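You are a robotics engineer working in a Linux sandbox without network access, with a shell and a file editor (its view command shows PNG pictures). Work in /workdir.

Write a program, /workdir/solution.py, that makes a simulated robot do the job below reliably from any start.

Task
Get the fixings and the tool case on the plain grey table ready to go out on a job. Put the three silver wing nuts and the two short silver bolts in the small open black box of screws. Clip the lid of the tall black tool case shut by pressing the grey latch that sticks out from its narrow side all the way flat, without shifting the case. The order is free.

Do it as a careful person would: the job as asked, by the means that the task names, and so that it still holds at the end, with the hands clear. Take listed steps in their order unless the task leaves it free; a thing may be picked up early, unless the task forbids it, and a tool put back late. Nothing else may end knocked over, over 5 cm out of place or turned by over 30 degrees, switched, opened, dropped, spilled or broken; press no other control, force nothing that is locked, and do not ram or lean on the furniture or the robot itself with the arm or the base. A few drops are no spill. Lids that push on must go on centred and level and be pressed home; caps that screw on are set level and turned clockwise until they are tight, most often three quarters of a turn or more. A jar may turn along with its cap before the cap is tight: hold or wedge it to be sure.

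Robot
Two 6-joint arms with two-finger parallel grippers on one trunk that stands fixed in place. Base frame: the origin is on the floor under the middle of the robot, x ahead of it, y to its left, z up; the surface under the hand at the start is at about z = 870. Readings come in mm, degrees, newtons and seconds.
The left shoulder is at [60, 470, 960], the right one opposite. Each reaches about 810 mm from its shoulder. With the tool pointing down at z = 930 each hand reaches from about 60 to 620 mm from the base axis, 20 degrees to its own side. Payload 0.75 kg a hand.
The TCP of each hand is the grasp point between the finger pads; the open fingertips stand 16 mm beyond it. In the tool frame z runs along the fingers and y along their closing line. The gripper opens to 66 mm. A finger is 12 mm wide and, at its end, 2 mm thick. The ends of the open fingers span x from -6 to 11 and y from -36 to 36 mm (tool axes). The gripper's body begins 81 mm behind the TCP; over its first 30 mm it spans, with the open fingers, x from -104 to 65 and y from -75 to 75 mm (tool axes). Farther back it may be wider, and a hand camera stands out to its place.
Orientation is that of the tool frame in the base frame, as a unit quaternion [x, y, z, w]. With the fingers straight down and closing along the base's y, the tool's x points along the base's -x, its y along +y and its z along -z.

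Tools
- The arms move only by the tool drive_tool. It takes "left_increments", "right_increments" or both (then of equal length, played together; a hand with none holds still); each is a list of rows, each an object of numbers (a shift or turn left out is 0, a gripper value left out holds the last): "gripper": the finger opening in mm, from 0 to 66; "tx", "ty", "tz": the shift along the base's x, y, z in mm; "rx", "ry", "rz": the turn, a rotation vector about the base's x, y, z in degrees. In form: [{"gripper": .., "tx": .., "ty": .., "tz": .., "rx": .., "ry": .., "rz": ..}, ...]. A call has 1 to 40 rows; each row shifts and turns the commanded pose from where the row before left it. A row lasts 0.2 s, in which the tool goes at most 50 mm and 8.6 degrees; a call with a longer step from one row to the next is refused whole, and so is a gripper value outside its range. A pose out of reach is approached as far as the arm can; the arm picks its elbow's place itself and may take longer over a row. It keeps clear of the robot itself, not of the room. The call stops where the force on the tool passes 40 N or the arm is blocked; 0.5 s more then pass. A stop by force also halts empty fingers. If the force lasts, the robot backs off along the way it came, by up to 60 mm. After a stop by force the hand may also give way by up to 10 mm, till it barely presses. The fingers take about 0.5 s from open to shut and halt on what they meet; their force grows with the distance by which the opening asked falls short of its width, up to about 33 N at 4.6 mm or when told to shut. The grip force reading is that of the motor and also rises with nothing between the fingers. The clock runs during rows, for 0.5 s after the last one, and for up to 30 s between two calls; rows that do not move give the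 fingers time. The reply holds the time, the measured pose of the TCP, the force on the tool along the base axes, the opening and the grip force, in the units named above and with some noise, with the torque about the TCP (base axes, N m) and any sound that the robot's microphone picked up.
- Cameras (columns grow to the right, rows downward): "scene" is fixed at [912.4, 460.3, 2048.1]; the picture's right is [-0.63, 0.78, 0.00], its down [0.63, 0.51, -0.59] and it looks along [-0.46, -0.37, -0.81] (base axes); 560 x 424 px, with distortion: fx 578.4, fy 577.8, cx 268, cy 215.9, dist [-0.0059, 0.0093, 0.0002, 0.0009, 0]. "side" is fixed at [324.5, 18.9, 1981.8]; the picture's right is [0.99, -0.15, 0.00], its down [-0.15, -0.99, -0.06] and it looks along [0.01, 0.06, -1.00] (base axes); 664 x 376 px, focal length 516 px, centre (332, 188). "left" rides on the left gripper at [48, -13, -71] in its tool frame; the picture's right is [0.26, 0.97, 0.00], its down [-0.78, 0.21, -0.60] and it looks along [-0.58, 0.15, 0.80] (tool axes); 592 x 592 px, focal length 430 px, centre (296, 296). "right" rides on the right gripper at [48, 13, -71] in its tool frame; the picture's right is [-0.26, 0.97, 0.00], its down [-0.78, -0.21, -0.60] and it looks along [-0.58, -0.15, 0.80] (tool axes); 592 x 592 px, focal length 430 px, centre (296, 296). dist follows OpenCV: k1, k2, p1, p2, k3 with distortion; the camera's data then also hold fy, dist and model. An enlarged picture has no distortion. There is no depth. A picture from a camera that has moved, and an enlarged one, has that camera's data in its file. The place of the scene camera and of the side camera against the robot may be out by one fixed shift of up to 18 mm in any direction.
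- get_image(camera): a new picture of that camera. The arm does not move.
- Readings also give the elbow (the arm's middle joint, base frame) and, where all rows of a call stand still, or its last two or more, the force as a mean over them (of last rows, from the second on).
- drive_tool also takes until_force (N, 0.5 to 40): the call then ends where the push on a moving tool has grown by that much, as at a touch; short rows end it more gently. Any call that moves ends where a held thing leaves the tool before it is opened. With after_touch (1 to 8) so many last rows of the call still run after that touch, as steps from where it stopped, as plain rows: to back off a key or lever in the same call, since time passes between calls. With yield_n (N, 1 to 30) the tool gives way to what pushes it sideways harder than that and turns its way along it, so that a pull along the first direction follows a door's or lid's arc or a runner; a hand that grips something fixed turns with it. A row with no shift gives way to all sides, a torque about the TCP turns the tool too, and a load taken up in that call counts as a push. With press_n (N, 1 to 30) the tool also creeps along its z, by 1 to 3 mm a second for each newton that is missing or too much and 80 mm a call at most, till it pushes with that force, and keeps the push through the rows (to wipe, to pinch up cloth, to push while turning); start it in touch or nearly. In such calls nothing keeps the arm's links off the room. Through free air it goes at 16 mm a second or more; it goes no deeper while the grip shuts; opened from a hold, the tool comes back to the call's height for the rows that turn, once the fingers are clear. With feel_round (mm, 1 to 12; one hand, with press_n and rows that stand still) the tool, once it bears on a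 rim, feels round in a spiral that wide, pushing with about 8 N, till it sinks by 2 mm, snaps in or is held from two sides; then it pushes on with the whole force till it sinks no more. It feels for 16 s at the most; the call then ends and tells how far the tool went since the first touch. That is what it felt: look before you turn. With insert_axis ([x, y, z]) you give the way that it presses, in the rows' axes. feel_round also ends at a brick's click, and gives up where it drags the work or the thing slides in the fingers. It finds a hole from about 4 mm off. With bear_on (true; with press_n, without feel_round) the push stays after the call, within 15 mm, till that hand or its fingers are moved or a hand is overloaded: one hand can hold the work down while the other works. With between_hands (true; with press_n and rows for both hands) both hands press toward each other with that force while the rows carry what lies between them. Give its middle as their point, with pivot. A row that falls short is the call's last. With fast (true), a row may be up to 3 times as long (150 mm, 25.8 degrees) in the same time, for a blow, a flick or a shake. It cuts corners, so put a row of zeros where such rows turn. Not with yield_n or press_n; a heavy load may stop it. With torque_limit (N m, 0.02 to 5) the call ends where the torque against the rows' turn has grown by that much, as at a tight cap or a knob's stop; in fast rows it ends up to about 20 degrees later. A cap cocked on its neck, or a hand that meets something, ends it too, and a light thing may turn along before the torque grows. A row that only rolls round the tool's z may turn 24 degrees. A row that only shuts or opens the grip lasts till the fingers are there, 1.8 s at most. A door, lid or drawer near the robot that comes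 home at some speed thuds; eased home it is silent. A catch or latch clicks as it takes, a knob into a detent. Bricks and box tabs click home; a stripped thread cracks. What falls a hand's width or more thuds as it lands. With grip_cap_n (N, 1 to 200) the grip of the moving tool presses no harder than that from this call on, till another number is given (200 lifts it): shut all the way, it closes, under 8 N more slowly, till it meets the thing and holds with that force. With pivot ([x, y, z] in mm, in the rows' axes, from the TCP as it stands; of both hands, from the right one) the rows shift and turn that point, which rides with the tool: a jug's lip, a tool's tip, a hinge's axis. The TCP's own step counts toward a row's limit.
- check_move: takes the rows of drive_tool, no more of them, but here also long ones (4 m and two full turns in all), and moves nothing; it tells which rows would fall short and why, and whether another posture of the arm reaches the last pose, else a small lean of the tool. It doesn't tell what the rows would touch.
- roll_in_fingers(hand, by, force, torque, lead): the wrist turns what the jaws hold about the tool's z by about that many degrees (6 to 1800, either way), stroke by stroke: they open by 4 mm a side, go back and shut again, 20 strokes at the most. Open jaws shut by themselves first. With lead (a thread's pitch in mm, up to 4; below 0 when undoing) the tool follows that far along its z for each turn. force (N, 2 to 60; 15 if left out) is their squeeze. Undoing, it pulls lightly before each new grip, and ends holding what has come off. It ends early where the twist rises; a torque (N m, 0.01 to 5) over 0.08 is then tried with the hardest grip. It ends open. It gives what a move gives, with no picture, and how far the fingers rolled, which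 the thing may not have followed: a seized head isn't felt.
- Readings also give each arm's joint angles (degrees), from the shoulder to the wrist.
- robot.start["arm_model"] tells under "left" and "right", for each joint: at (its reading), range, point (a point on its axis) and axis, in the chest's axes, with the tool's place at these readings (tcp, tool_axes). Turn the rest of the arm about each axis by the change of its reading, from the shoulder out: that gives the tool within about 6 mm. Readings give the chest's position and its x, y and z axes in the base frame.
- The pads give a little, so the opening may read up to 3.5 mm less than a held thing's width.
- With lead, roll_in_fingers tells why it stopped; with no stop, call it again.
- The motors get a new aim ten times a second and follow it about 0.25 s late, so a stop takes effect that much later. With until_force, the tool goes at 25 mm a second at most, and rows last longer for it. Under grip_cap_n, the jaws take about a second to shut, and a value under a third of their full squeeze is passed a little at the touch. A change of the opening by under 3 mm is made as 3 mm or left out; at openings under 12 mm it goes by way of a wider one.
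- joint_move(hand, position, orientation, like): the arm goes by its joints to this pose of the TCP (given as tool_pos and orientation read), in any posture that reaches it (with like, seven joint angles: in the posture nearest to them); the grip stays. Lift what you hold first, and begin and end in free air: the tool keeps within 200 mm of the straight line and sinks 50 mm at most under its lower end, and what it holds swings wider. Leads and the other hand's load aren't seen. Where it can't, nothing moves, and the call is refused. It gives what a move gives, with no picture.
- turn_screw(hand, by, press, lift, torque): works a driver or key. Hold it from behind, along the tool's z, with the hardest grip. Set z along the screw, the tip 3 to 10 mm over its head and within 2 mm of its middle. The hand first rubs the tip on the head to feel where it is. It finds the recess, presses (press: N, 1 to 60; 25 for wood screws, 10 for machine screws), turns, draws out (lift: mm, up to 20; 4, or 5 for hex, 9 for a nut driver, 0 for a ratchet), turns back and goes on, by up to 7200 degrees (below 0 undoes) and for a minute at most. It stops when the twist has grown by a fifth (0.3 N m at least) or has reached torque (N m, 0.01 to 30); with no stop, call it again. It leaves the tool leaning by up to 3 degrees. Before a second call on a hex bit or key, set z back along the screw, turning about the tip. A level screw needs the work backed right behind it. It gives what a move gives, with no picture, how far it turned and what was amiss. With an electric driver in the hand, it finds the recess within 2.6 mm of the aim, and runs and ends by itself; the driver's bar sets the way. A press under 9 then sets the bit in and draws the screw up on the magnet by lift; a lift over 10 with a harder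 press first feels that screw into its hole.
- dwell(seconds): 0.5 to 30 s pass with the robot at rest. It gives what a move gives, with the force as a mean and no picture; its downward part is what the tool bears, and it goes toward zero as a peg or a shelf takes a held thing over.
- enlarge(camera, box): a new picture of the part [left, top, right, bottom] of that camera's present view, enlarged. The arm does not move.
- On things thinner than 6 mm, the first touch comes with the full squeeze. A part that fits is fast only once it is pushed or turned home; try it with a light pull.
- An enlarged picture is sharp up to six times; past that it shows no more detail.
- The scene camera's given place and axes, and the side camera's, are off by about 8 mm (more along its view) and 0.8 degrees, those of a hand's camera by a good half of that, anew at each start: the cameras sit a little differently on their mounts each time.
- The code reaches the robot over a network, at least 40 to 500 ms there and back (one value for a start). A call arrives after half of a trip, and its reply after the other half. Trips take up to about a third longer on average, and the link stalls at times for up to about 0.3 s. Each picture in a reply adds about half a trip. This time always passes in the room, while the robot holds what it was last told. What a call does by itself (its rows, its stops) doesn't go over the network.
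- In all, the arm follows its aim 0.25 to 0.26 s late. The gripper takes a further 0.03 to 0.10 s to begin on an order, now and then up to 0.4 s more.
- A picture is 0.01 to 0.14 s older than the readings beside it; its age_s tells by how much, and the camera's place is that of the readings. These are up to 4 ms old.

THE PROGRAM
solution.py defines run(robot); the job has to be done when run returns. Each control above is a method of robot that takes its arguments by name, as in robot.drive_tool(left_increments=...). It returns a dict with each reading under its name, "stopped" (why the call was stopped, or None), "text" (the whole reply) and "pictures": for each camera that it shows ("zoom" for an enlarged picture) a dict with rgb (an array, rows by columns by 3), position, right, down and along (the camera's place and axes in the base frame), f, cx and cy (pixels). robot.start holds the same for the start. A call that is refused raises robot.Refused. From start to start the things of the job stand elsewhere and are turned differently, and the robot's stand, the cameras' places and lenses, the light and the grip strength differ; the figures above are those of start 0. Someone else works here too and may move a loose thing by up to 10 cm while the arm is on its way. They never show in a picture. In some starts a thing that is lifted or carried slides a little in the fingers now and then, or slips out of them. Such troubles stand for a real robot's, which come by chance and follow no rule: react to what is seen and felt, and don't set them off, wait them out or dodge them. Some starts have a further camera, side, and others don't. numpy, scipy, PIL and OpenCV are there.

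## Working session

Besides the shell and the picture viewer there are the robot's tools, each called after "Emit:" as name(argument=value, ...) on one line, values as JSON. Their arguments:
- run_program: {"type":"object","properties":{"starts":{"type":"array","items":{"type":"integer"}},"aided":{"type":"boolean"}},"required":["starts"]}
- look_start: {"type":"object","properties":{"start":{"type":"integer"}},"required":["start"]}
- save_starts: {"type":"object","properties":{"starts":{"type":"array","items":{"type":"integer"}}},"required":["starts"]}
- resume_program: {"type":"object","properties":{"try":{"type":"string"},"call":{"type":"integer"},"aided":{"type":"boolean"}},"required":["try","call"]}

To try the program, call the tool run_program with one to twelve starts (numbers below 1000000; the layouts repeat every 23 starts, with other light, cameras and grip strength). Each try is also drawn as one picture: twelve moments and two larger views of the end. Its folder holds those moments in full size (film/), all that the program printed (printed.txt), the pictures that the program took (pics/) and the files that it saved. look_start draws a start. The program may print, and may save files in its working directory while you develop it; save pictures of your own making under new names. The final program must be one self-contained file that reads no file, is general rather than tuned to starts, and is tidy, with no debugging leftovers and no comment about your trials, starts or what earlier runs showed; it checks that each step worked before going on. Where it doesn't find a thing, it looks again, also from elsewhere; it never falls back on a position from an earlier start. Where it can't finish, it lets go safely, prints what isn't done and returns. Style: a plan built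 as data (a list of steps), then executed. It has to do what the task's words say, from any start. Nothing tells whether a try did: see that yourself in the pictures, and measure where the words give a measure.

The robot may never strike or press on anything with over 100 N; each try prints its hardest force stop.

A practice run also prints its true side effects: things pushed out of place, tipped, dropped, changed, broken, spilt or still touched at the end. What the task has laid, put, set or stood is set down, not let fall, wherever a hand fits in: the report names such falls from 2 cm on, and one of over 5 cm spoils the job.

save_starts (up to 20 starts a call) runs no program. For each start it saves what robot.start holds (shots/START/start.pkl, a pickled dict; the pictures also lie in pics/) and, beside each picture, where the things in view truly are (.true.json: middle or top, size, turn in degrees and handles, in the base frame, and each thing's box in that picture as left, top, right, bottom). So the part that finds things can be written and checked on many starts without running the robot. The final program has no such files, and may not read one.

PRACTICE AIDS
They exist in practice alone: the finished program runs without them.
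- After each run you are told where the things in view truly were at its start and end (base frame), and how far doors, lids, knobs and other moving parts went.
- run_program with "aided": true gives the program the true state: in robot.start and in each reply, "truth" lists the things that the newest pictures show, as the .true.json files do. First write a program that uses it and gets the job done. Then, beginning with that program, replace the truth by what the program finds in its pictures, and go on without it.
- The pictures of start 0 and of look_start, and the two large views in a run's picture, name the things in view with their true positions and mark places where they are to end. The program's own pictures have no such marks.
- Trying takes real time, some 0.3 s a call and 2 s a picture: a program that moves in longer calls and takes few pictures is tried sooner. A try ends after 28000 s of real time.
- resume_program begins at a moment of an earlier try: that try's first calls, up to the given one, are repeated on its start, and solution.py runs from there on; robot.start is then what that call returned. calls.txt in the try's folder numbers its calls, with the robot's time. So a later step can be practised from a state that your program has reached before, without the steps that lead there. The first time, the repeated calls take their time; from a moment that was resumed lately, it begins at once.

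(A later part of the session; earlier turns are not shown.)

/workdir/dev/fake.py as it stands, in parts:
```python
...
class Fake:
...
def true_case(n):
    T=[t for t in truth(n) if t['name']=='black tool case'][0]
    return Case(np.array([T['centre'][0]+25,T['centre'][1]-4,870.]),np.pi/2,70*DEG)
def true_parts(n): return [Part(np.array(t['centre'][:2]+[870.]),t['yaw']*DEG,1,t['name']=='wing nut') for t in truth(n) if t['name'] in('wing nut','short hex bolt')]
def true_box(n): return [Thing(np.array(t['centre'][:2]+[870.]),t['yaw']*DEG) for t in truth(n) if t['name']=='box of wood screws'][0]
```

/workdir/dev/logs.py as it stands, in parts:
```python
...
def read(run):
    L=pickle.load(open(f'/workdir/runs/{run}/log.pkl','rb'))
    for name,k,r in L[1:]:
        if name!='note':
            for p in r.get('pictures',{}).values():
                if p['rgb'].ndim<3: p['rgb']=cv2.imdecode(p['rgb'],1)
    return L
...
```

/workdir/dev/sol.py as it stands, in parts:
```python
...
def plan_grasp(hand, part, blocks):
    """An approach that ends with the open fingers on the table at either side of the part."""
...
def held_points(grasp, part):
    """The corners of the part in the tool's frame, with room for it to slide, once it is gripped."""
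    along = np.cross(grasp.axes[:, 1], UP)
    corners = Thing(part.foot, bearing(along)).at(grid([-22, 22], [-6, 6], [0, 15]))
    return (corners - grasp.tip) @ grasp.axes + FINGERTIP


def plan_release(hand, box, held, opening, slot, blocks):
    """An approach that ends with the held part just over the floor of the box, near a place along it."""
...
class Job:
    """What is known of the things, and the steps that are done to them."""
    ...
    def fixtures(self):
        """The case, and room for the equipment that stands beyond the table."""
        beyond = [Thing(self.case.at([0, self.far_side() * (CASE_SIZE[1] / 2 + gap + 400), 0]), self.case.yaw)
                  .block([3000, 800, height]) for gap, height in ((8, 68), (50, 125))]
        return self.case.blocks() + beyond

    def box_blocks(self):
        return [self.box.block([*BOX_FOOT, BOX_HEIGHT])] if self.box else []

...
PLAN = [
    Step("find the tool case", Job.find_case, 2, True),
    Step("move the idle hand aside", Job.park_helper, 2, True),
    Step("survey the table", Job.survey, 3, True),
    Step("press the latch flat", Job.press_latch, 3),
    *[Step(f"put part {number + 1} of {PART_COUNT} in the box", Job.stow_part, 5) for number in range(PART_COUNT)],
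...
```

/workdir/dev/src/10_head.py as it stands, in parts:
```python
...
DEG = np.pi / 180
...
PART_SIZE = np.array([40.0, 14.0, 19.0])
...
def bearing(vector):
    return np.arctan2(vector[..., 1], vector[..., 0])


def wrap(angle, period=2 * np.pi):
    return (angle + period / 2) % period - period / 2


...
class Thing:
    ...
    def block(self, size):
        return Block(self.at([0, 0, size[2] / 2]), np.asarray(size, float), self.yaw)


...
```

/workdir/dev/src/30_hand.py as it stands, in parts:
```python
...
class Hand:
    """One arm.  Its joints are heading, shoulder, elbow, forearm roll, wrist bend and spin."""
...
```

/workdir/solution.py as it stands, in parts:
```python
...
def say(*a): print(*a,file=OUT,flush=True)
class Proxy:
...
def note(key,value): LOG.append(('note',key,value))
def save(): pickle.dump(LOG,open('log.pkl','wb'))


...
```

```bash
cd /workdir; cat dev/src/70_plan.py dev/src/80_job.py
```

```text
# ---------------------------------------------------------------- planning

def first_clear(hand, joints, costs, blocks, margin):
    """The number of the cheapest posture that is comfortable and clear of the blocks, or None."""
    usable = np.flatnonzero(hand.comfortable(joints) & np.isfinite(costs))
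    usable = usable[np.argsort(costs[usable])]
    for first in range(0, len(usable), 50):
        batch = usable[first:first + 50]
        clear = batch[hand.clearance(joints[batch], blocks, WIDE_OPEN) > margin]
        if len(clear):
            return clear[0]
    return None


def viewpoint(hand, blocks, target, heading, tilt, distance, margin):
    """A posture near the wished one from which the camera looks straight at the target."""
    changes = grid(np.arange(-120, 121, 15) * DEG, np.arange(-30, 41, 10) * DEG, [0.8, 1.0, 1.2, 1.5, 1.9])
    axes = attitude(heading + changes[:, 0], tilt + changes[:, 1])
    place, camera_axes = hand.camera_in_tool(hand.mount_error)
    sights = distance * changes[:, 2:] * (axes @ camera_axes[2])
    joints = hand.inverse(target - sights - axes @ place, axes)
    costs = length(np.c_[changes[:, 0], 2 * changes[:, 1], 2 * np.log(changes[:, 2])])
    rays = target - np.linspace(0, 1, 30)[:, None, None] * sights
    for block in blocks:
        if block.distance(target) > 1:
            costs[block.distance(rays).min(0) < 0] = np.inf
    best = first_clear(hand, joints, costs, blocks, margin)
    if best is None:
        raise Trouble("there is no place to look from")
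    return joints[best]


def route(hand, goal, blocks, margin, opening, held):
    """Joint vectors that lead to the goal and keep clear of the blocks."""
    start, shares = hand.joints, np.linspace(0, 1, 15)[:, None, None]
    ends = hand.clearance(np.array([start, goal]), blocks, opening, held)
    needed = np.minimum(margin, np.r_[ends[0] + 40 * shares.ravel(), ends[1] + 40 * shares.ravel()[::-1]] - 2)

    def shortfall(vias):
        joints = np.concatenate([start + shares * (vias - start), vias + shares * (goal - vias)])
        return np.maximum(needed[:, None] - hand.clearance(joints, blocks, opening, held), 0).max(0)

    if shortfall((start + goal)[None] / 2)[0] == 0:
        return [goal]
    places, axes = hand.forward(np.linspace(start, goal, 5))
    lifts = grid([-140, -70, 0], [-70, 0, 70, 140], [0, 60, 130]) * [1, np.sign(hand.shoulder[1]), 1]
    vias = hand.inverse(places + lifts[:, None], np.broadcast_to(axes, (len(lifts), 5, 3, 3))).reshape(-1, 6)
    vias = vias[hand.comfortable(vias)]
    vias = vias[np.argsort(length(vias - start) + length(vias - goal))]
    for first in range(0, len(vias), 10):
        clear = np.flatnonzero(shortfall(vias[first:first + 10]) == 0)
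        if len(clear):
            return [vias[first + clear[0]], goal]
    raise Trouble("there is no clear way for the arm")


@dataclass
class Approach:
    """A straight way in along the tool's axis, which ends with the fingertips at a point."""
    tip: np.ndarray
    axes: np.ndarray

    def above(self, height):
        """The point on the way in that lies this much higher than its end."""
        return self.tip + height * self.axes[..., 2] / self.axes[..., 2, 2:]


def plan_sweep(hand, case, press):
    """Points that take the shut fingertips in beside the latch and round its arc, and the tool's axes."""
    angles = np.linspace(LATCH_WIDEST + 8 * DEG if case.opening > 25 * DEG else 40 * DEG, 0, 17)
    tips = np.array([case.on_latch(angle, LATCH_PRESS_RADIUS, LATCH_TOUCH - press) for angle in angles])
    tips = np.vstack([tips[0] + 50 * level(case.yaw), tips])
    choices = grid(np.arange(-20, 51, 5) * DEG, np.arange(45, 91, 5) * DEG)
    axes = attitude(case.yaw + np.pi + choices[:, 0], choices[:, 1])
    sweeps = hand.tip_joints(tips, axes[:, None])
    costs = length(choices - [22 * DEG, 70 * DEG]) + np.maximum(hand.reach(sweeps).max(1) - 540, 0) / 100
    costs[~hand.comfortable(sweeps).all(1) | (hand.clearance(sweeps[:, -1], case.blocks()[:2], 0.0) < 4)] = np.inf
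    if not np.isfinite(costs.min()):
        raise Trouble("the latch is out of reach")
    return tips, axes[costs.argmin()]


def cheapest(hand, ways, heights, costs, room, least):
    """The best of the approaches.  Room gives the clearance of postures at these heights along them."""
    joints = np.array([hand.tip_joints(ways.above(height), ways.axes) for height in heights])
    costs = costs + np.maximum(hand.reach(joints).max(0) - 540, 0) / 25 + length(joints[-1] - hand.joints) / 6
    usable = np.flatnonzero(hand.comfortable(joints).all(0) & np.isfinite(costs))
    usable = usable[np.argsort(costs[usable])][:500]
    if len(usable):
        clear = np.min([room(postures[usable]) for postures in joints], 0)
        best = np.argmin(costs[usable] + 40 / np.maximum(clear - least / 2, 1e-3))
        if DEBUG: print('clear %.0f cost %.1f reach %.0f' % (clear[best], costs[usable[best]], hand.reach(joints).max(0)[usable[best]]), end=' ')
        if clear[best] > least:
            return Approach(ways.tip[usable[best]], ways.axes[usable[best]])
    raise Trouble("the hand finds no way in")


def plan_grasp(hand, part, blocks):
    """An approach that ends with the open fingers on the table at either side of the part."""
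    widest_skew, widest_lean = (40, 24) if part.upright_nut else (20, 8)
    flip, skew, tilt, lean = DEG * grid([0, 180], np.arange(-widest_skew, widest_skew + 1, 10),
                                        np.arange(-40, 49, 4), np.arange(-widest_lean, widest_lean + 1, 8)).T
    axes = attitude(part.yaw + flip + skew, tilt, lean)
    lowest = ((finger_points(GRASP_OPENING) - FINGERTIP) @ axes[:, 2].T).min(0)
    tips = Approach(part.at([0, 0, GRASP_HEIGHT]), axes).above(-lowest[:, None] - GRASP_HEIGHT)
    costs = 2 * (skew / (widest_skew * DEG)) ** 2 + (tilt / (30 * DEG)) ** 2 + 4 * (lean / (widest_lean * DEG)) ** 2
    costs[((GRIPPER_BODY - FINGERTIP) @ axes[:, 2].T).min(0) - lowest < 8] = np.inf
    return cheapest(hand, Approach(tips, axes), (0.0, 30.0, CARRY_HEIGHT), costs,
                    lambda joints: hand.clearance(joints, blocks, GRASP_OPENING), 4.0)


def held_points(grasp, part):
    """The corners of the part in the tool's frame, with room for it to slide, once it is gripped."""
    along = np.cross(grasp.axes[:, 1], UP)
    corners = Thing(part.foot, bearing(along)).at(grid([-22, 22], [-6, 6], [0, 15]))
    return (corners - grasp.tip) @ grasp.axes + FINGERTIP


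def plan_release(hand, box, held, opening, slot, blocks):
    """An approach that ends with the held part just over the floor of the box, near a place along it."""
    heading, skew, tilt, lean, along = grid(np.arange(0, 360, 90) * DEG, np.arange(-12, 13, 12) * DEG,
                                            np.arange(-30, 31, 5) * DEG, np.arange(-24, 25, 8) * DEG, [-16, 0, 16]).T
    axes = attitude(box.yaw + heading + skew, tilt, lean)
    mouths = box.at(np.c_[along, 0 * along, BOX_HEIGHT + 0 * along])
    lowest = ((np.vstack([held, finger_points(opening)]) - FINGERTIP) @ axes[:, 2].T).min(0)
    tips = Approach(mouths, axes).above(BOX_FLOOR + RELEASE_GAP - BOX_HEIGHT - lowest[:, None])
    costs = (skew / (10 * DEG)) ** 2 + (tilt / (20 * DEG)) ** 2 + (lean / (15 * DEG)) ** 2 + np.abs(along - slot) / 16
    walls = [Block(box.at(np.r_[side * (BOX_RIM / 2 + 10), BOX_HEIGHT / 2]),
                   np.r_[np.where(side, 20, BOX_RIM + 40), BOX_HEIGHT + 8], box.yaw)
             for side in np.array([[1, 0], [-1, 0], [0, 1], [0, -1]])]
    return cheapest(hand, Approach(tips, axes), (0.0, 35.0, CARRY_HEIGHT), costs,
                    lambda joints: hand.clearance(joints, walls + blocks, opening, held), 1.0)


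# ---------------------------------------------------------------- the job

# Looks at the table: the target in the case's frame, the heading from facing the latch, the tilt, the distance.
TABLE_LOOKS = [
    ([540, 150, 0], -45 * DEG, -10 * DEG, 400),
    ([420, 120, 0], -45 * DEG, -30 * DEG, 370),
    ([350, 0, 0], -15 * DEG, -20 * DEG, 370),
    ([480, 30, 0], 25 * DEG, -20 * DEG, 340),
    ([420, 80, 0], 140 * DEG, -25 * DEG, 400),
    ([330, 140, 0], 150 * DEG, -30 * DEG, 370),
    ([270, 0, 0], 70 * DEG, -5 * DEG, 330),
    ([260, 110, 0], 25 * DEG, -10 * DEG, 340),
]
LATCH_LOOKS = [
    ([160, -10, 170], 35 * DEG, 30 * DEG, 290),
    ([160, -20, 185], -5 * DEG, 45 * DEG, 270),
]


class Job:
    """What is known of the things, and the steps that are done to them."""

    def __init__(self, robot):
        self.robot = robot
        self.table = TABLE_HEIGHT
        self.case = self.box = self.hand = self.helper = None
        self.parts = []
        self.margin = 70.0
        self.way_out = None
        self.grasp, self.held = None, NOTHING
        self.stowed = 0

    # What stands in the way

    def far_side(self):
        """1 or -1: which way along the case's own y axis leads away from the robot."""
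        return np.sign(level(self.case.yaw + np.pi / 2) @ self.case.foot)

    def fixtures(self):
        """The case, and room for the equipment that stands beyond the table."""
        beyond = [Thing(self.case.at([0, self.far_side() * (CASE_SIZE[1] / 2 + gap + 400), 0]), self.case.yaw)
                  .block([3000, 800, height]) for gap, height in ((8, 68), (50, 125))]
        return self.case.blocks() + beyond

    def box_blocks(self):
        return [self.box.block([*BOX_FOOT, BOX_HEIGHT])] if self.box else []

    def obstacles(self):
        """All that the arm must clear as it travels."""
        clutter = PART_SIZE[2] if self.box else BOX_HEIGHT
        table = Thing(np.array([0, 0, self.table - 500]), 0).block([4000, 4000, 500 + clutter])
        return self.fixtures() + self.box_blocks() + [table]

    # Moving and looking

    def travel(self, hand, goal, opening=None):
        widest = max(hand.opening, opening or 0)
        if hand.follow(route(hand, goal, self.obstacles(), min(self.margin, 40.0), widest, self.held), opening=opening):
            raise Trouble("the arm met something on its way")

    def look_from(self, looks):
        views = []
        for target, heading, tilt, distance in looks:
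            goal = viewpoint(self.hand, self.obstacles(), self.case.at(target),
                             self.case.yaw + np.pi + heading, tilt, distance, max(self.margin, 50.0))
            self.travel(self.hand, goal, WIDE_OPEN)
            views.append(self.hand.look())
        return views

    def table_chart(self):
        return Chart(self.case.at([420, -40 * self.far_side(), 0]), 290, 1.0)

    def parts_in(self, views, chart):
        """The parts that the views show on the strip of table in front of the case."""
        screens = [Block(block.centre, block.size + 6, block.yaw) for block in self.case.blocks() + self.box_blocks()]
        across = self.far_side() * level(self.case.yaw + np.pi / 2)
        return [part for part in find_parts(views, chart, screens)
                if part.score > 0.4 and -205 < (part.foot - self.case.foot) @ across < CASE_SIZE[1] / 2]

    def take_stock(self, views):
        self.box = find_box(views, self.table_chart())
        if self.box is None:
            raise Trouble("the box of screws was not seen")
        self.parts = self.parts_in(views, self.table_chart())

    def back_out(self):
        if self.way_out is not None:
            tip, axes = self.way_out
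            self.way_out = None
            self.hand.go(tip, axes)

    def check_held(self):
        if self.hand.opening < 1.2:
            self.held = NOTHING
            raise Trouble("the part is not in the fingers")

    def let_go(self):
        """Get the hand into free air, and set down what it still holds where that came from."""
        hand = self.hand
        self.back_out()
        if len(self.held) and hand.opening > 1.2:
            self.way_out = self.grasp.above(CARRY_HEIGHT), self.grasp.axes
            self.travel(hand, hand.tip_joints(*self.way_out))
            hand.go(self.grasp.above(BOX_HEIGHT + 10), self.grasp.axes)
            hand.ease(self.grasp.above(1.0), self.grasp.axes)
            hand.grip(GRASP_OPENING)
            self.back_out()
        self.held = NOTHING

    # Steps

    def find_case(self, attempt):
        picture = self.robot.get_image(camera="scene")["pictures"]["scene"]
        self.case = spot_case([View(picture)], self.table)
        sides = ("left", "right") if self.case.foot[1] < 0 else ("right", "left")
        self.hand, self.helper = (Hand(self.robot, side) for side in sides)

    def park_helper(self, attempt):
        hand = self.helper
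        position, axes = hand.pose
        if hand.clearance(hand.joints, self.case.blocks(), WIDE_OPEN) < 100:
            hand.follow([hand.inverse(position + [-110, 0, 0], axes)])
        self.travel(hand, hand.inverse(hand.shoulder + [150, 0, 190], attitude(0, 0)))

    def survey(self, attempt):
        views = self.look_from(TABLE_LOOKS + LATCH_LOOKS)
        calibrate(self.hand, views, Chart(self.case.at([330, 120 * self.far_side(), 0]), 420, 0.8))
        self.table += table_rise(views, self.table_chart())
        self.case.foot[2] = self.table
        self.case, _ = refine_case(self.case, views)
        self.take_stock(views)
        self.margin = 25.0

    def press_latch(self, attempt):
        hand = self.hand
        if attempt:
            self.case = measure_latch(self.case, self.look_from(LATCH_LOOKS))
        tips, axes = plan_sweep(hand, self.case, 0.5 + attempt)
        self.travel(hand, hand.tip_joints(tips[0], axes), 0.0)
        outward = level(self.case.yaw)
        self.way_out = tips[0], axes
        hand.go(tips[1], axes)
        self.way_out = tips[len(tips) // 2] + 50 * outward, axes
        for stretch in np.split(tips[2:], [8, 13]):
            if hand.follow(hand.tip_joints(stretch, axes), step=6.0):
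                raise Trouble("the latch does not give")
        if (hand.tip - tips[-1]) @ outward > 0.8:
            hand.go(hand.tip + outward * ((tips[-1] - hand.tip) @ outward), hand.pose[1])
        self.case.opening = 0.0
        self.way_out = tips[-1] + 60 * outward, axes
        self.back_out()
        self.case = measure_latch(self.case, self.look_from(LATCH_LOOKS))
        if self.case.opening > LATCH_FLAT:
            raise Trouble("the latch is not flat")

    def pick(self, part, trusted):
        hand = self.hand
        blocks = self.fixtures() + self.box_blocks() + [other.block(PART_SIZE) for other in self.parts]
        grasp = plan_grasp(hand, part, blocks)
        self.travel(hand, hand.tip_joints(grasp.above(CARRY_HEIGHT), grasp.axes), GRASP_OPENING)
        near = [seen for seen in self.parts_in([hand.look()], Chart(part.foot, 60, 0.5))
                if length(seen.foot - part.foot) < 8 and abs(wrap(seen.yaw - part.yaw, np.pi)) < 20 * DEG]
        if near:
            grasp.tip = grasp.tip + near[0].foot - part.foot
            part.foot = near[0].foot
        elif not trusted:
            raise Trouble("the part is no longer where it was seen")
        self.way_out = grasp.above(CARRY_HEIGHT), grasp.axes
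        hand.go(grasp.above(BOX_HEIGHT + 5), grasp.axes)
        hand.go(grasp.above(26), grasp.axes, step=8.0)
        if hand.ease(grasp.tip, grasp.axes) > 5:
            raise Trouble("the fingers did not get down to the table")
        hand.grip(0)
        self.grasp, self.held = grasp, held_points(grasp, part)
        self.check_held()
        self.back_out()
        self.check_held()

    def put_in_box(self, trusted):
        hand = self.hand
        opening, slot = max(hand.opening + 10, 17.0), 16 * (self.stowed % 3 - 1)
        release = plan_release(hand, self.box, self.held, opening, slot, self.fixtures())
        self.travel(hand, hand.tip_joints(release.above(CARRY_HEIGHT + 10) + 30 * release.axes[:, 0], release.axes))
        self.check_held()
        seen = find_box([hand.look()], Chart(self.box.foot, 110, 0.7))
        if seen and length(seen.foot - self.box.foot) < 10 and abs(wrap(seen.yaw - self.box.yaw, np.pi)) < 8 * DEG:
            release.tip = release.tip + seen.foot - self.box.foot
            self.box.foot = seen.foot
        elif not trusted:
            raise Trouble("the box is no longer where it was seen")
        self.way_out = release.above(CARRY_HEIGHT), release.axes
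        hand.go(*self.way_out)
        hand.go(release.above(BOX_HEIGHT + 4), release.axes, step=8.0)
        self.check_held()
        if hand.ease(release.above(28), release.axes) > 5 or hand.ease(release.tip, release.axes) > 26:
            raise Trouble("the part did not get into the box")
        hand.grip(opening)
        self.held = NOTHING
        self.stowed += 1
        self.back_out()

    def stow_part(self, attempt):
        fresh = attempt > 0 or not self.parts
        if fresh:
            self.take_stock(self.look_from(TABLE_LOOKS))
        if not self.parts:
            raise Trouble("no more wing nuts or bolts were seen on the table")
        self.parts.sort(key=lambda part: -part.score)
        self.pick(self.parts.pop(attempt // 2 % len(self.parts)), fresh)
        self.put_in_box(fresh)

    def check_table(self, attempt):
        self.take_stock(self.look_from(TABLE_LOOKS))
        if self.parts:
            self.pick(self.parts.pop(attempt // 2 % len(self.parts)), True)
            self.put_in_box(True)
            raise Trouble("a part was still on the table")

    def withdraw(self, attempt):
        self.travel(self.hand, self.hand.inverse(self.hand.shoulder + [190, 0, 170], attitude(0, 0)), WIDE_OPEN)


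@dataclass
class Step:
    what: str
    action: callable
    tries: int
    needed_for_the_rest: bool = False


PLAN = [
    Step("find the tool case", Job.find_case, 2, True),
    Step("move the idle hand aside", Job.park_helper, 2, True),
    Step("survey the table", Job.survey, 3, True),
    Step("press the latch flat", Job.press_latch, 3),
    *[Step(f"put part {number + 1} of {PART_COUNT} in the box", Job.stow_part, 5) for number in range(PART_COUNT)],
    Step("see that no part is left on the table", Job.check_table, 4),
    Step("draw the hand back", Job.withdraw, 2),
]


def carry_out(job, step):
    """Try a step until it works; returns what was amiss in the end, or None."""
    for attempt in range(step.tries):
        try:
            return step.action(job, attempt)
        except (Trouble, job.robot.Refused) as trouble:
            amiss = str(trouble)
        try:
            job.let_go()
        except (Trouble, job.robot.Refused) as trouble:
            amiss += f"; {trouble}"
    return amiss


def run(robot):
    job = Job(robot)
    for number, step in enumerate(PLAN):
        amiss = carry_out(job, step)
        if amiss:
            print(f"Not done: {step.what} ({amiss}).")
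            if step.needed_for_the_rest:
                print("Not begun:", "; ".join(later.what for later in PLAN[number + 1:]))
                return
```

```bash
cd /workdir/dev; cat build.py devtail.py logs.py fake.py t_plan.py common.py; cat exp_latch.py | head -60
```

```text
import glob,sys
src=''.join(open(f).read() for f in sorted(glob.glob('/workdir/dev/src/*.py')))
open('/workdir/dev/sol.py','w').write(src)
for extra in sys.argv[1:]:
    if extra!='final': src+='\n\n'+open('/workdir/dev/'+extra+'.py').read()
if len(sys.argv)>1: open('/workdir/solution.py','w').write(src)
import pickle, traceback
LOG=[]; OUT=open('dbg.txt','w')
np.set_printoptions(precision=1,suppress=True,linewidth=200)
def say(*a): print(*a,file=OUT,flush=True)
class Proxy:
    def __init__(s,robot): s.r=robot; s.start=robot.start; s.Refused=robot.Refused; LOG.append(('start',{},robot.start)); s.n=0
    def __getattr__(s,name):
        def f(**k):
            r=getattr(s.r,name)(**k); s.n+=1
            q=dict(r); q['pictures']={c:dict(p,rgb=cv2.imencode('.png',p['rgb'])[1]) for c,p in r.get('pictures',{}).items()}
            LOG.append((name,k,q))
            if 't' in r:
                h='right' if 'right_increments' in k and 'left_increments' not in k else 'left'
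                extra=[l for l in r['text'].split('\n') if not l.startswith(('t:','left_','right_','chest','left joints','right joints','truth'))]
                say(' ',s.n,h[0],'t%.0f'%r['t'],len(k.get(h+'_increments',[])),{a:b for a,b in k.items() if 'increments' not in a} or '',r[h+'_tool_pos'],'F',r[h+'_wrist_force'],'w',r[h+'_gripper_width'],r[h+'_gripper_force'],r['stopped'] or '',extra or '')
            else: say(' ',s.n,name,k)
            return r
        return f
def note(key,value): LOG.append(('note',key,value))
def save(): pickle.dump(LOG,open('log.pkl','wb'))
from draw import *
import sol
class Stub:
    def __init__(s,start): s.start=start
def read(run):
    L=pickle.load(open(f'/workdir/runs/{run}/log.pkl','rb'))
    for name,k,r in L[1:]:
        if name!='note':
            for p in r.get('pictures',{}).values():
                if p['rgb'].ndim<3: p['rgb']=cv2.imdecode(p['rgb'],1)
    return L
def hand_views(run,side='left'):
    L=read(run); h=Hand(Stub(L[0][2]),side); V=[]
    for i,(name,k,r) in enumerate(L[1:]):
        if name=='note': continue
        if 't' in r: h.take(r)
        if side in r.get('pictures',{}): V.append(h.correct(HandView(r['pictures'][side],h.read_joints,h.opening)))
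    return h,V
def number(run): return int(run.split('start')[1])
def calibrated(run):
    from fake import true_case
    h,V=hand_views(run); f=f'/workdir/runs/{run}/cal.pkl'
    if os.path.exists(f): h.offsets,h.mount_error=pickle.load(open(f,'rb')); [h.correct(v) for v in V]
    else:
        W=[v for v in V if v.opening>60][:9]
        calibrate(h,W,Chart(true_case(number(run)).at([330,-120,0]),420,0.8)); pickle.dump((h.offsets,h.mount_error),open(f,'wb')); [h.correct(v) for v in V]
    return h,V
def runs(prefix): return [r for r in sorted(os.listdir('/workdir/runs')) if r.startswith(tuple(prefix.split(',')))]
np.set_printoptions(precision=1,suppress=True,linewidth=200)
# offline kinematic stand-in: only for checking planners (no pictures of its own)
from common import *
import sol
from sol import *
class Fake:
    class Refused(Exception): pass
    def __init__(s,n):
        s.start=load(n); s.r={k:v for k,v in s.start.items() if k not in('pictures','arm_model')}; s.rows=0; s.calls=0
    def drive_tool(s,left_increments=None,right_increments=None,**k):
        s.calls+=1; r=dict(s.r,stopped=None)
        for h,rows in(('left',left_increments),('right',right_increments)):
            for row in rows or []:
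                s.rows+=1
                r[h+'_tool_pos']=np.array(r[h+'_tool_pos'])+[row.get(a,0) for a in('tx','ty','tz')]
                r[h+'_orientation']=(Rotation.from_rotvec([row.get(a,0) for a in('rx','ry','rz')],degrees=True)*Rotation.from_quat(r[h+'_orientation'])).as_quat()
                if 'gripper' in row: r[h+'_gripper_width']=row['gripper']
        s.r=r; return r
    def get_image(s,camera): return {'pictures':{camera:s.start['pictures'][camera]}}
sol.JOINT_BAND[:]=0; sol.SHOULDER_SAG=0
def true_case(n):
    T=[t for t in truth(n) if t['name']=='black tool case'][0]
    return Case(np.array([T['centre'][0]+25,T['centre'][1]-4,870.]),np.pi/2,70*DEG)
def true_parts(n): return [Part(np.array(t['centre'][:2]+[870.]),t['yaw']*DEG,1,t['name']=='wing nut') for t in truth(n) if t['name'] in('wing nut','short hex bolt')]
def true_box(n): return [Thing(np.array(t['centre'][:2]+[870.]),t['yaw']*DEG) for t in truth(n) if t['name']=='box of wood screws'][0]
from fake import *
import time
np.set_printoptions(precision=0,suppress=True,linewidth=200)
def ang(a): return 'h%4.0f t%3.0f l%3.0f'%(bearing(a[:,1])/DEG-90,wrap(np.arctan2(-a[2,0],-(a[2,2]**2+a[2,1]**2)**.5)*-1+np.pi)/DEG,np.arctan2(a[2,1],-a[2,2])/DEG)
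bad=0
for n in range(23):
    f=Fake(n); j=Job(f); j.hand=h=Hand(f,'left'); j.case=true_case(n); j.box=true_box(n); j.margin=25; P=true_parts(n); t0=time.time()
    for p in P:
        if not p.upright_nut: p.yaw=(10 if p.foot[1]-j.case.foot[1]<400 else -8)*DEG
    tips,a=plan_sweep(h,j.case,0.5); j.case.opening=0.; out=[]
    for k,p in enumerate(P):
        bl=j.fixtures()+j.box_blocks()+[o.block(PART_SIZE) for o in P if o is not p]
        try:
            g=plan_grasp(h,p,bl); q=h.tip_joints(g.tip,g.axes); c=h.clearance(q,bl,GRASP_OPENING); j.held=NOTHING; j.travel(h,h.tip_joints(g.above(85),g.axes),34.)
            j.held=held_points(g,p); op=22. if p.upright_nut else 17.; f.drive_tool(left_increments=[{'gripper':op-10}]); h.take(f.r)
            sol.DEBUG=False; r=plan_release(h,j.box,j.held,op,16*(k%3-1),j.fixtures()); j.travel(h,h.tip_joints(r.above(95)+30*r.axes[:,0],r.axes))
            sk=wrap(bearing(g.axes[:,1])-np.pi/2-p.yaw,np.pi)/DEG
            if c<15 or abs(sk)>22 or h.reach(q)>570 or abs(g.axes[2,1])>0.1: out.append('[%d %s sk%.0f c%.0f r%.0f]'%(k,ang(g.axes),sk,c,h.reach(q)))
        except Trouble as e: out.append('[%d FAIL %s]'%(k,e)); bad+=1
    print(n,'%.0fs'%(time.time()-t0),*out,'| rel',ang(r.axes))
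import pickle, json, glob, os, numpy as np, cv2
def load(n):
    return pickle.load(open(f'/workdir/shots/{n}/start.pkl','rb'))
def truth(n):
    seen={}
    for f in sorted(glob.glob(f'/workdir/shots/{n}/pics/*.true.json')):
        for t in json.load(open(f))['things']:
            seen[(t['name'],tuple(t['centre']))]=t
    return list(seen.values())
def starts():
    return sorted(int(d) for d in os.listdir('/workdir/shots'))
def sheet(ims, cols, path, size=None):
    if size is None: size=(max(i.shape[1] for i in ims),max(i.shape[0] for i in ims))
    rows=(len(ims)+cols-1)//cols
    S=np.zeros((rows*size[1],cols*size[0],3),np.uint8)
    for k,i in enumerate(ims):
        s=min(size[0]/i.shape[1],size[1]/i.shape[0])
        if abs(s-1)>1e-3: i=cv2.resize(i,(int(i.shape[1]*s),int(i.shape[0]*s)),interpolation=cv2.INTER_AREA if s<1 else cv2.INTER_CUBIC)
        S[k//cols*size[1]:k//cols*size[1]+i.shape[0],k%cols*size[0]:k%cols*size[0]+i.shape[1]]=i
    cv2.imwrite(path,S[...,::-1])
def label(im,t):
    im=np.ascontiguousarray(im).copy(); cv2.putText(im,str(t),(4,18),cv2.FONT_HERSHEY_SIMPLEX,0.6,(255,255,0),2); return im
def run(robot):
    P=Proxy(robot); job=Job(P)
    def tr(tag):
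        T=P.get_image(camera='scene').get('truth') or P.drive_tool(left_increments=[{}])['truth']
        say('TR',tag,[(t['name'][-5:],t.get('pivot',t['centre'])[:2],t.get('now',t.get('yaw'))) for t in T if 'case' in t['name']],'tip',job.hand.tip)
    try:
        job.find_case(); job.park_helper(); job.survey(); h=job.hand
        say('off',h.offsets/DEG,h.mount_error,'table',job.table); say(job.case, job.case.at(LATCH_PIVOT))
        S=job.latch_sweep(); p,a=h.forward(S[0]); say('hd',bearing(a[:,1])/DEG-90,'tilt',np.degrees(np.arccos(-a[2,2])),'reach',h.reach(S).max())
        job.travel(h,S[0],0.0); h.follow(S[1:2],step=14); tipof=lambda q:h.forward(q)[0]+h.forward(q)[1]@FINGERTIP
        say('err',h.tip-tipof(S[1])); h.settle(tipof(S[1]),a); tr('start')
        for k in (2,6,10,14,17):
            e={2:6,6:10,10:14,14:17,17:20}[k]; h.follow(S[k:e],step=6); say('err',h.tip-tipof(S[e-1])); tr(90-5*(e-2))
        t0=tipof(S[-1])
        for d in (1.5,3):
            h.follow(h.line(t0-d*level(job.case.yaw),a),step=3); say('err',h.tip-t0); tr('push%g'%d)
        h.follow(h.line(t0+50*level(job.case.yaw),a)); tr('off')
        job.case.opening=0.; V=job.look_from(LATCH_LOOKS); c,_=refine_case(job.case,V); say(c,c.at(LATCH_PIVOT))
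        job.box=find_box(job.views,job.table_chart())
        for u,v,hd,tl in((560,130,-10,5),(215,150,-40,30)):
            g=job.case.at([u,v,0]); a=attitude(hd*DEG,tl*DEG); low=-((finger_points(30.)-FINGERTIP)@a.T)[:,2].min()
            job.travel(h,h.tip_joints(g+75*UP,a),30.); say('err',h.tip-g-75*UP); h.settle(g+40*UP,a); h.follow(h.line(g+(low+12)*UP,a),step=10); say('err',h.tip-g-(low+12)*UP)
            for d in (4,1,-2,-5):
                h.follow(h.line(g+(low+d)*UP,a),step=4); lo=(h.pose[0]+finger_points(30.)@h.pose[1].T)[:,2].min(); say('TOUCH',d,'lowest %.1f'%(lo-job.table),(h.tip-g)[:2])
            h.follow(h.line(g+80*UP,a)); say('err',h.tip-g-80*UP)
    except Exception: say(traceback.format_exc()); print('EXC')
    finally: save()
```

View /workdir/start0/pics/000_scene.png

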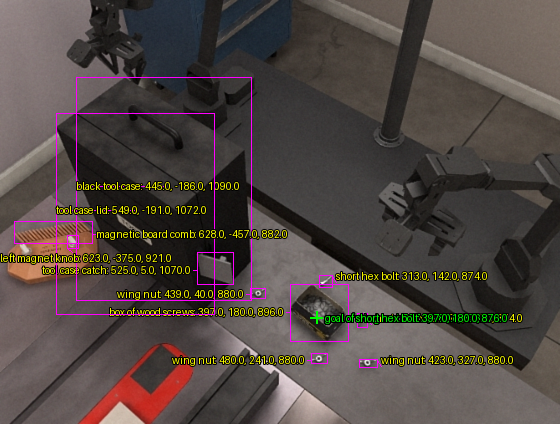

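```bash
cd /workdir/dev; python3 build.py; cat > t_one.py <<'E'
from fake import *
np.set_printoptions(precision=0,suppress=True,linewidth=200)
for n in range(23):
    c=true_case(n); b=true_box(n); P=true_parts(n)
    print(n,'case',c.foot[:2],'box',(b.foot-c.foot)[:2],round(b.yaw/DEG),'abs',b.foot[:2],' '.join(('N' if p.upright_nut else 'B')+str((p.foot-c.foot)[:2])+'%d'%(p.yaw/DEG) for p in P))
E
python3 t_one.py
```

```text
0 case [ 470. -190.] box [-73. 370.] -94 abs [397. 180.] N[ 10. 431.]153 N[-47. 517.]-45 N[-31. 230.]153 B[-123.  452.]-90 B[-157.  332.]-90
1 case [ 470. -190.] box [ 18. 348.] 36 abs [488. 158.] N[-192.  451.]55 N[-49. 533.]60 N[-103.  282.]101 B[-123.  452.]-90 B[-157.  332.]-90
2 case [ 470. -190.] box [  8. 312.] -121 abs [478. 122.] N[-88. 566.]-3 N[ 22. 489.]-98 N[-97. 241.]130 B[-123.  452.]-90 B[-157.  332.]-90
3 case [ 470. -290.] box [-48. 330.] 108 abs [422.  40.] N[ 33. 387.]48 N[-82. 525.]142 N[ 15. 217.]-130 B[-123.  452.]-90 B[-157.  332.]-90
4 case [ 520. -290.] box [-38. 345.] 121 abs [482.  55.] N[-154.  544.]135 N[ 51. 569.]20 N[-94. 249.]-177 B[-123.  452.]-90 B[-157.  332.]-90
5 case [ 470. -190.] box [-20. 424.] -10 abs [450. 234.] N[-27. 546.]105 N[ 47. 542.]55 N[ 51. 280.]149 B[-123.  452.]-90 B[-157.  332.]-90
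6 case [ 470. -190.] box [ 30. 341.] 41 abs [500. 151.] N[-110.  542.]-28 N[-15. 569.]-54 N[-23. 202.]96 B[-123.  452.]-90 B[-157.  332.]-90
7 case [ 470. -240.] box [-74. 328.] -103 abs [396.  88.] N[-194.  388.]145 N[-57. 488.]100 N[ 34. 214.]-37 B[-123.  452.]-90 B[-157.  332.]-90
8 case [ 470. -240.] box [ 21. 347.] -15 abs [491. 107.] N[-39. 525.]113 N[ 42. 438.]-107 N[  7. 244.]10 B[-123.  452.]-90 B[-157.  332.]-90
9 case [ 420. -290.] box [ 39. 313.] 91 abs [459.  23.] N[  0. 569.]136 N[ 11. 465.]-24 N[-112.  241.]-145 B[-123.  452.]-90 B[-157.  332.]-90
10 case [ 420. -290.] box [ 23. 423.] 104 abs [443. 133.] N[-130.  374.]7 N[ 51. 551.]-73 N[ -4. 228.]81 B[-123.  452.]-90 B[-157.  332.]-90
11 case [ 470. -290.] box [-26. 363.] 4 abs [444.  73.] N[-90. 499.]33 N[-37. 545.]-159 N[-105.  283.]97 B[-123.  452.]-90 B[-157.  332.]-90
12 case [ 470. -290.] box [-54. 317.] 154 abs [416.  27.] N[-14. 529.]12 N[ 37. 462.]33 N[-57. 223.]49 B[-123.  452.]-90 B[-157.  332.]-90
13 case [ 420. -290.] box [-37. 347.] 30 abs [383.  57.] N[-137.  382.]127 N[ -3. 587.]-35 N[-96. 260.]14 B[-123.  452.]-90 B[-157.  332.]-90
14 case [ 470. -190.] box [ 15. 293.] 48 abs [485. 103.] N[ 67. 461.]113 N[ 25. 423.]68 N[-83. 256.]-82 B[-123.  452.]-90 B[-157.  332.]-90
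15 case [ 470. -290.] box [-16. 357.] -93 abs [454.  67.] N[-64. 526.]-79 N[ 66. 448.]-92 N[-90. 260.]-29 B[-123.  452.]-90 B[-157.  332.]-90
16 case [ 470. -240.] box [-65. 326.] -173 abs [405.  86.] N[-155.  410.]106 N[ 70. 356.]74 N[-36. 249.]-9 B[-123.  452.]-90 B[-157.  332.]-90
17 case [ 470. -240.] box [-77. 324.] -105 abs [393.  84.] N[-98. 582.]-115 N[  7. 520.]80 N[ 29. 292.]100 B[-123.  452.]-90 B[-157.  332.]-90
18 case [ 470. -240.] box [-84. 291.] -94 abs [386.  51.] N[-191.  415.]-108 N[  2. 410.]24 N[ 66. 257.]-135 B[-123.  452.]-90 B[-157.  332.]-90
19 case [ 470. -240.] box [  8. 280.] 26 abs [478.  40.] N[-94. 554.]113 N[ -6. 479.]10 N[-133.  239.]33 B[-123.  452.]-90 B[-157.  332.]-90
20 case [ 470. -190.] box [-39. 250.] 38 abs [431.  60.] N[-119.  575.]-40 N[ 51. 386.]87 N[ 62. 320.]163 B[-123.  452.]-90 B[-157.  332.]-90
21 case [ 470. -240.] box [ 18. 440.] -2 abs [488. 200.] N[-39. 316.]-127 N[-62. 554.]-160 N[ 62. 313.]-119 B[-123.  452.]-90 B[-157.  332.]-90
22 case [ 470. -190.] box [-39. 360.] -88 abs [431. 170.] N[-132.  549.]14 N[ 26. 524.]134 N[ -4. 192.]-17 B[-123.  452.]-90 B[-157.  332.]-90
```

```bash
cd /workdir/dev; cat > t_one.py <<'E'
from fake import *
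import traceback
np.set_printoptions(precision=0,suppress=True,linewidth=200)
sol.DEBUG=True
def ang(a): return 'h%4.0f t%3.0f l%3.0f'%(bearing(a[:,1])/DEG-90,wrap(np.arctan2(-a[2,0],-(a[2,2]**2+a[2,1]**2)**.5)*-1+np.pi)/DEG,np.arctan2(a[2,1],-a[2,2])/DEG)
for n in (3,19,22,6,20):
    f=Fake(n); j=Job(f); j.hand=h=Hand(f,'left'); j.case=true_case(n); j.box=true_box(n); j.margin=25; P=true_parts(n); j.case.opening=0.
    for k,p in enumerate(P[:3]):
        bl=j.fixtures()+j.box_blocks()+[o.block(PART_SIZE) for o in P if o is not p]
        print(n,k,end=' ')
        try:
            g=plan_grasp(h,p,bl); print('grasp',ang(g.axes),end=' | ')
            held=held_points(g,p)
            r=plan_release(h,j.box,held,22.,16*(k%3-1),j.fixtures()); print('rel',ang(r.axes))
        except Trouble as e: print('FAIL',e)
E
python3 t_one.py
```

```text
3 0 clear 23 cost 2.0 reach 539 grasp h  50 t -8 l-16 | clear 5 cost 2.2 reach 553 rel h-162 t  0 l 16
3 1 clear 35 cost 0.3 reach 458 grasp h -38 t  0 l  0 | clear 5 cost 1.3 reach 541 rel h  18 t  0 l-16
3 2 clear -6 cost 5.4 reach 584 FAIL the hand finds no way in
19 0 clear 59 cost 0.3 reach 395 grasp h-247 t -4 l  0 | clear -6 cost 1.7 reach 549 FAIL the hand finds no way in
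19 1 clear 55 cost 0.3 reach 470 grasp h  10 t 12 l  0 | clear 1 cost 2.7 reach 586 FAIL the hand finds no way in
19 2 clear 33 cost 0.9 reach 536 grasp h  45 t-12 l -8 | clear 1 cost 4.2 reach 583 FAIL the hand finds no way in
22 0 clear 47 cost 0.2 reach 382 grasp h  14 t -4 l  0 | clear 5 cost 1.1 reach 528 rel h   2 t  0 l  0
22 1 clear 36 cost 0.7 reach 446 grasp h-216 t-12 l  0 | clear 5 cost 0.1 reach 529 rel h   2 t  0 l  0
22 2 clear 12 cost 4.8 reach 538 grasp h -36 t 20 l-24 | clear 5 cost 0.3 reach 541 rel h-268 t  0 l  0
6 0 clear 39 cost 0.3 reach 371 grasp h -28 t  4 l  0 | clear 4 cost 3.2 reach 582 rel h -49 t  0 l  8
6 1 clear 48 cost 0.3 reach 441 grasp h-234 t -4 l  0 | clear 4 cost 2.2 reach 582 rel h -49 t  0 l  8
6 2 clear 16 cost 1.7 reach 511 grasp h-244 t-28 l  0 | clear 4 cost 3.0 reach 581 rel h -49 t  0 l 16
20 0 clear 68 cost 0.2 reach 372 grasp h -40 t  0 l  0 | clear 2 cost 3.8 reach 581 rel h-245 t -5 l  8
20 1 clear 18 cost 0.8 reach 541 grasp h  87 t  0 l -8 | clear 3 cost 3.9 reach 584 rel h-245 t -5 l  8
20 2 clear 15 cost 1.8 reach 529 grasp h-179 t-16 l  8 | clear 3 cost 1.7 reach 568 rel h  39 t -5 l -8
```

```bash
cd /workdir/dev; cat > exp_full.py <<'E'
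def ang(a): return 'h%4.0f t%3.0f l%3.0f'%(bearing(a[:,1])/DEG-90,wrap(np.arctan2(-a[2,0],-(a[2,2]**2+a[2,1]**2)**.5)*-1+np.pi)/DEG,np.arctan2(a[2,1],-a[2,2])/DEG)
def short(x):
    if isinstance(x,Approach): return 'way %s %s'%(x.tip,ang(x.axes))
    if isinstance(x,Part): return '%s%s y%.0f s%.2f'%('N' if x.upright_nut else 'B',x.foot[:2],x.yaw/DEG,x.score)
    if isinstance(x,Case): return 'case %s y%.1f o%.1f'%(x.foot,x.yaw/DEG,x.opening/DEG)
    if isinstance(x,Thing): return 'thing %s y%.1f'%(x.foot[:2],x.yaw/DEG)
    if isinstance(x,list): return '['+', '.join(short(y) for y in x)+']'
    return str(x)
def traced(f,name):
    def g(*a,**k):
        try: r=f(*a,**k)
        except Trouble as e: say('!!',name,e); raise
        say('>>',name,short(r)); note(name,r); return r
    return g
for _n in ('spot_case','measure_latch','find_box','find_parts','plan_grasp','plan_release','table_rise'): globals()[_n]=traced(globals()[_n],_n)
def moved(f,name):
    def g(s,tip,axes,*a,**k):
        r=f(s,tip,axes,*a,**k); say('   ',name,tip,'err',s.tip-tip,'' if r is None else 'short %.1f'%r); return r
    return g
Hand.go=moved(Hand.go,'go'); Hand.ease=moved(Hand.ease,'ease')
_look=Hand.look
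def look(s):
    v=_look(s); note('cal',(s.offsets.copy(),s.mount_error.copy())); return v
Hand.look=look
def stepped(step):
    f=step.action
    def g(job,attempt):
        say('== STEP',step.what,attempt)
        try: return f(job,attempt)
        except (Trouble,job.robot.Refused) as e: say('== TROUBLE',e); print('T:',step.what[:14],attempt,str(e)[:60]); raise
    step.action=g
for _s in PLAN: stepped(_s)
_run=run
def run(robot):
    try: _run(Proxy(robot))
    except Exception: say(traceback.format_exc()); print('EXC',traceback.format_exc()[-300:])
    finally: save()
E
python3 build.py devtail exp_full; python3 -c "import ast;ast.parse(open('/workdir/solution.py').read())"
```

```text
(no output)
```

Emit:
run_program(starts=[0])

```text
start 0: the program crashed; ended at 648 s after 324 calls; force stops 0; side effects: none; picture: runs/010_start0/film.png
truly, at the start (base frame, mm): wing nut middle [480.0, 241.0, 880.0], turned 153.0 degrees; box of wood screws middle [397.0, 180.0, 896.0], turned -94.0 degrees; wing nut middle [423.0, 327.0, 880.0], turned -45.0 degrees; wing nut middle [439.0, 40.0, 880.0], turned 153.0 degrees; short hex bolt middle [347.0, 262.0, 874.0], turned -90.0 degrees; short hex bolt middle [313.0, 142.0, 874.0], turned -90.0 degrees; tool case catch middle [525.0, 5.0, 1070.0], turned to 70.0 degrees (shut 0.0, open 80.0); black tool case middle [445.0, -186.0, 1090.0], turned 90.0 degrees; tool case lid middle [549.0, -191.0, 1072.0], turned to 0.0 degrees (shut 0.0, open 170.0); left magnet knob middle [623.0, -375.0, 921.0], turned to 0.0 degrees (shut 0.0, open 180.0); magnetic board comb middle [628.0, -457.0, 882.0], slid to 0.0 (shut 0.0, open 9.0)
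truly, at the end (base frame, mm): wing nut middle [399.0, 178.0, 883.0], turned 157.0 degrees; box of wood screws middle [397.0, 180.0, 896.0], turned -94.0 degrees; wing nut middle [417.0, 183.0, 879.0], turned 96.0 degrees; wing nut middle [400.0, 180.0, 894.0], turned 175.0 degrees; short hex bolt middle [391.0, 162.0, 882.0], turned 4.0 degrees; short hex bolt middle [396.0, 199.0, 877.0], turned -6.0 degrees; tool case catch middle [500.0, -23.0, 1070.0], turned to -0.0 degrees (shut 0.0, open 80.0); black tool case middle [444.0, -189.0, 1090.0], turned 90.0 degrees; tool case lid middle [549.0, -193.0, 1072.0], turned to -0.0 degrees (shut 0.0, open 170.0)
truly, parts that move: tool case catch turns from 0 (shut) to 80 (open) degrees: 70 at the start, -0 to 70 on the way, -0 at the end; tool case lid turns from 0 (shut) to 170 (open) degrees: 0 at the start, 0 to 0 on the way, -0 at the end; left magnet knob turns from 0 (shut) to 180 (open) degrees: 0 at the start, 0 to 0 on the way, 0 at the end; magnetic board comb slides from 0 (shut) to 9 (open) mm: 0 at the start, 0 to 0 on the way, 0 at the end; middle outfeed drawer slides from 0 (shut) to 220 (open) mm: 0 at the start, 0 to 0 on the way, 0 at the end; right outfeed drawer slides from 0 (shut) to 220 (open) mm: 0 at the start, 0 to 0 on the way, 0 at the end
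T: put part 1 of  0 the box is no longer where it was seen
T: put part 2 of  0 the box is no longer where it was seen
T: put part 3 of  0 the fingers did not get down to the table
T: put part 3 of  1 the fingers did not get down to the table
T: put part 4 of  0 the fingers did not get down to the table
T: put part 4 of  1 the fingers did not get down to the table
T: put part 5 of  0 the fingers did not get down to the table
T: see that no pa 0 the hand finds no way in
Traceback (most recent call last):
  File "solution.py", line 1271, in run
    finally: save()
             ~~~~^^
  File "solution.py", line 1232, in save
    def save(): pickle.dump(LOG,open('log.pkl','wb'))
                ~~~~~~~~~~~^^^^^^^^^^^^^^^^^^^^^^^^^^
_pickle.PicklingError: Can't pickle <class '<run_path>.Case'>: import of module '<run_path>' failed
```

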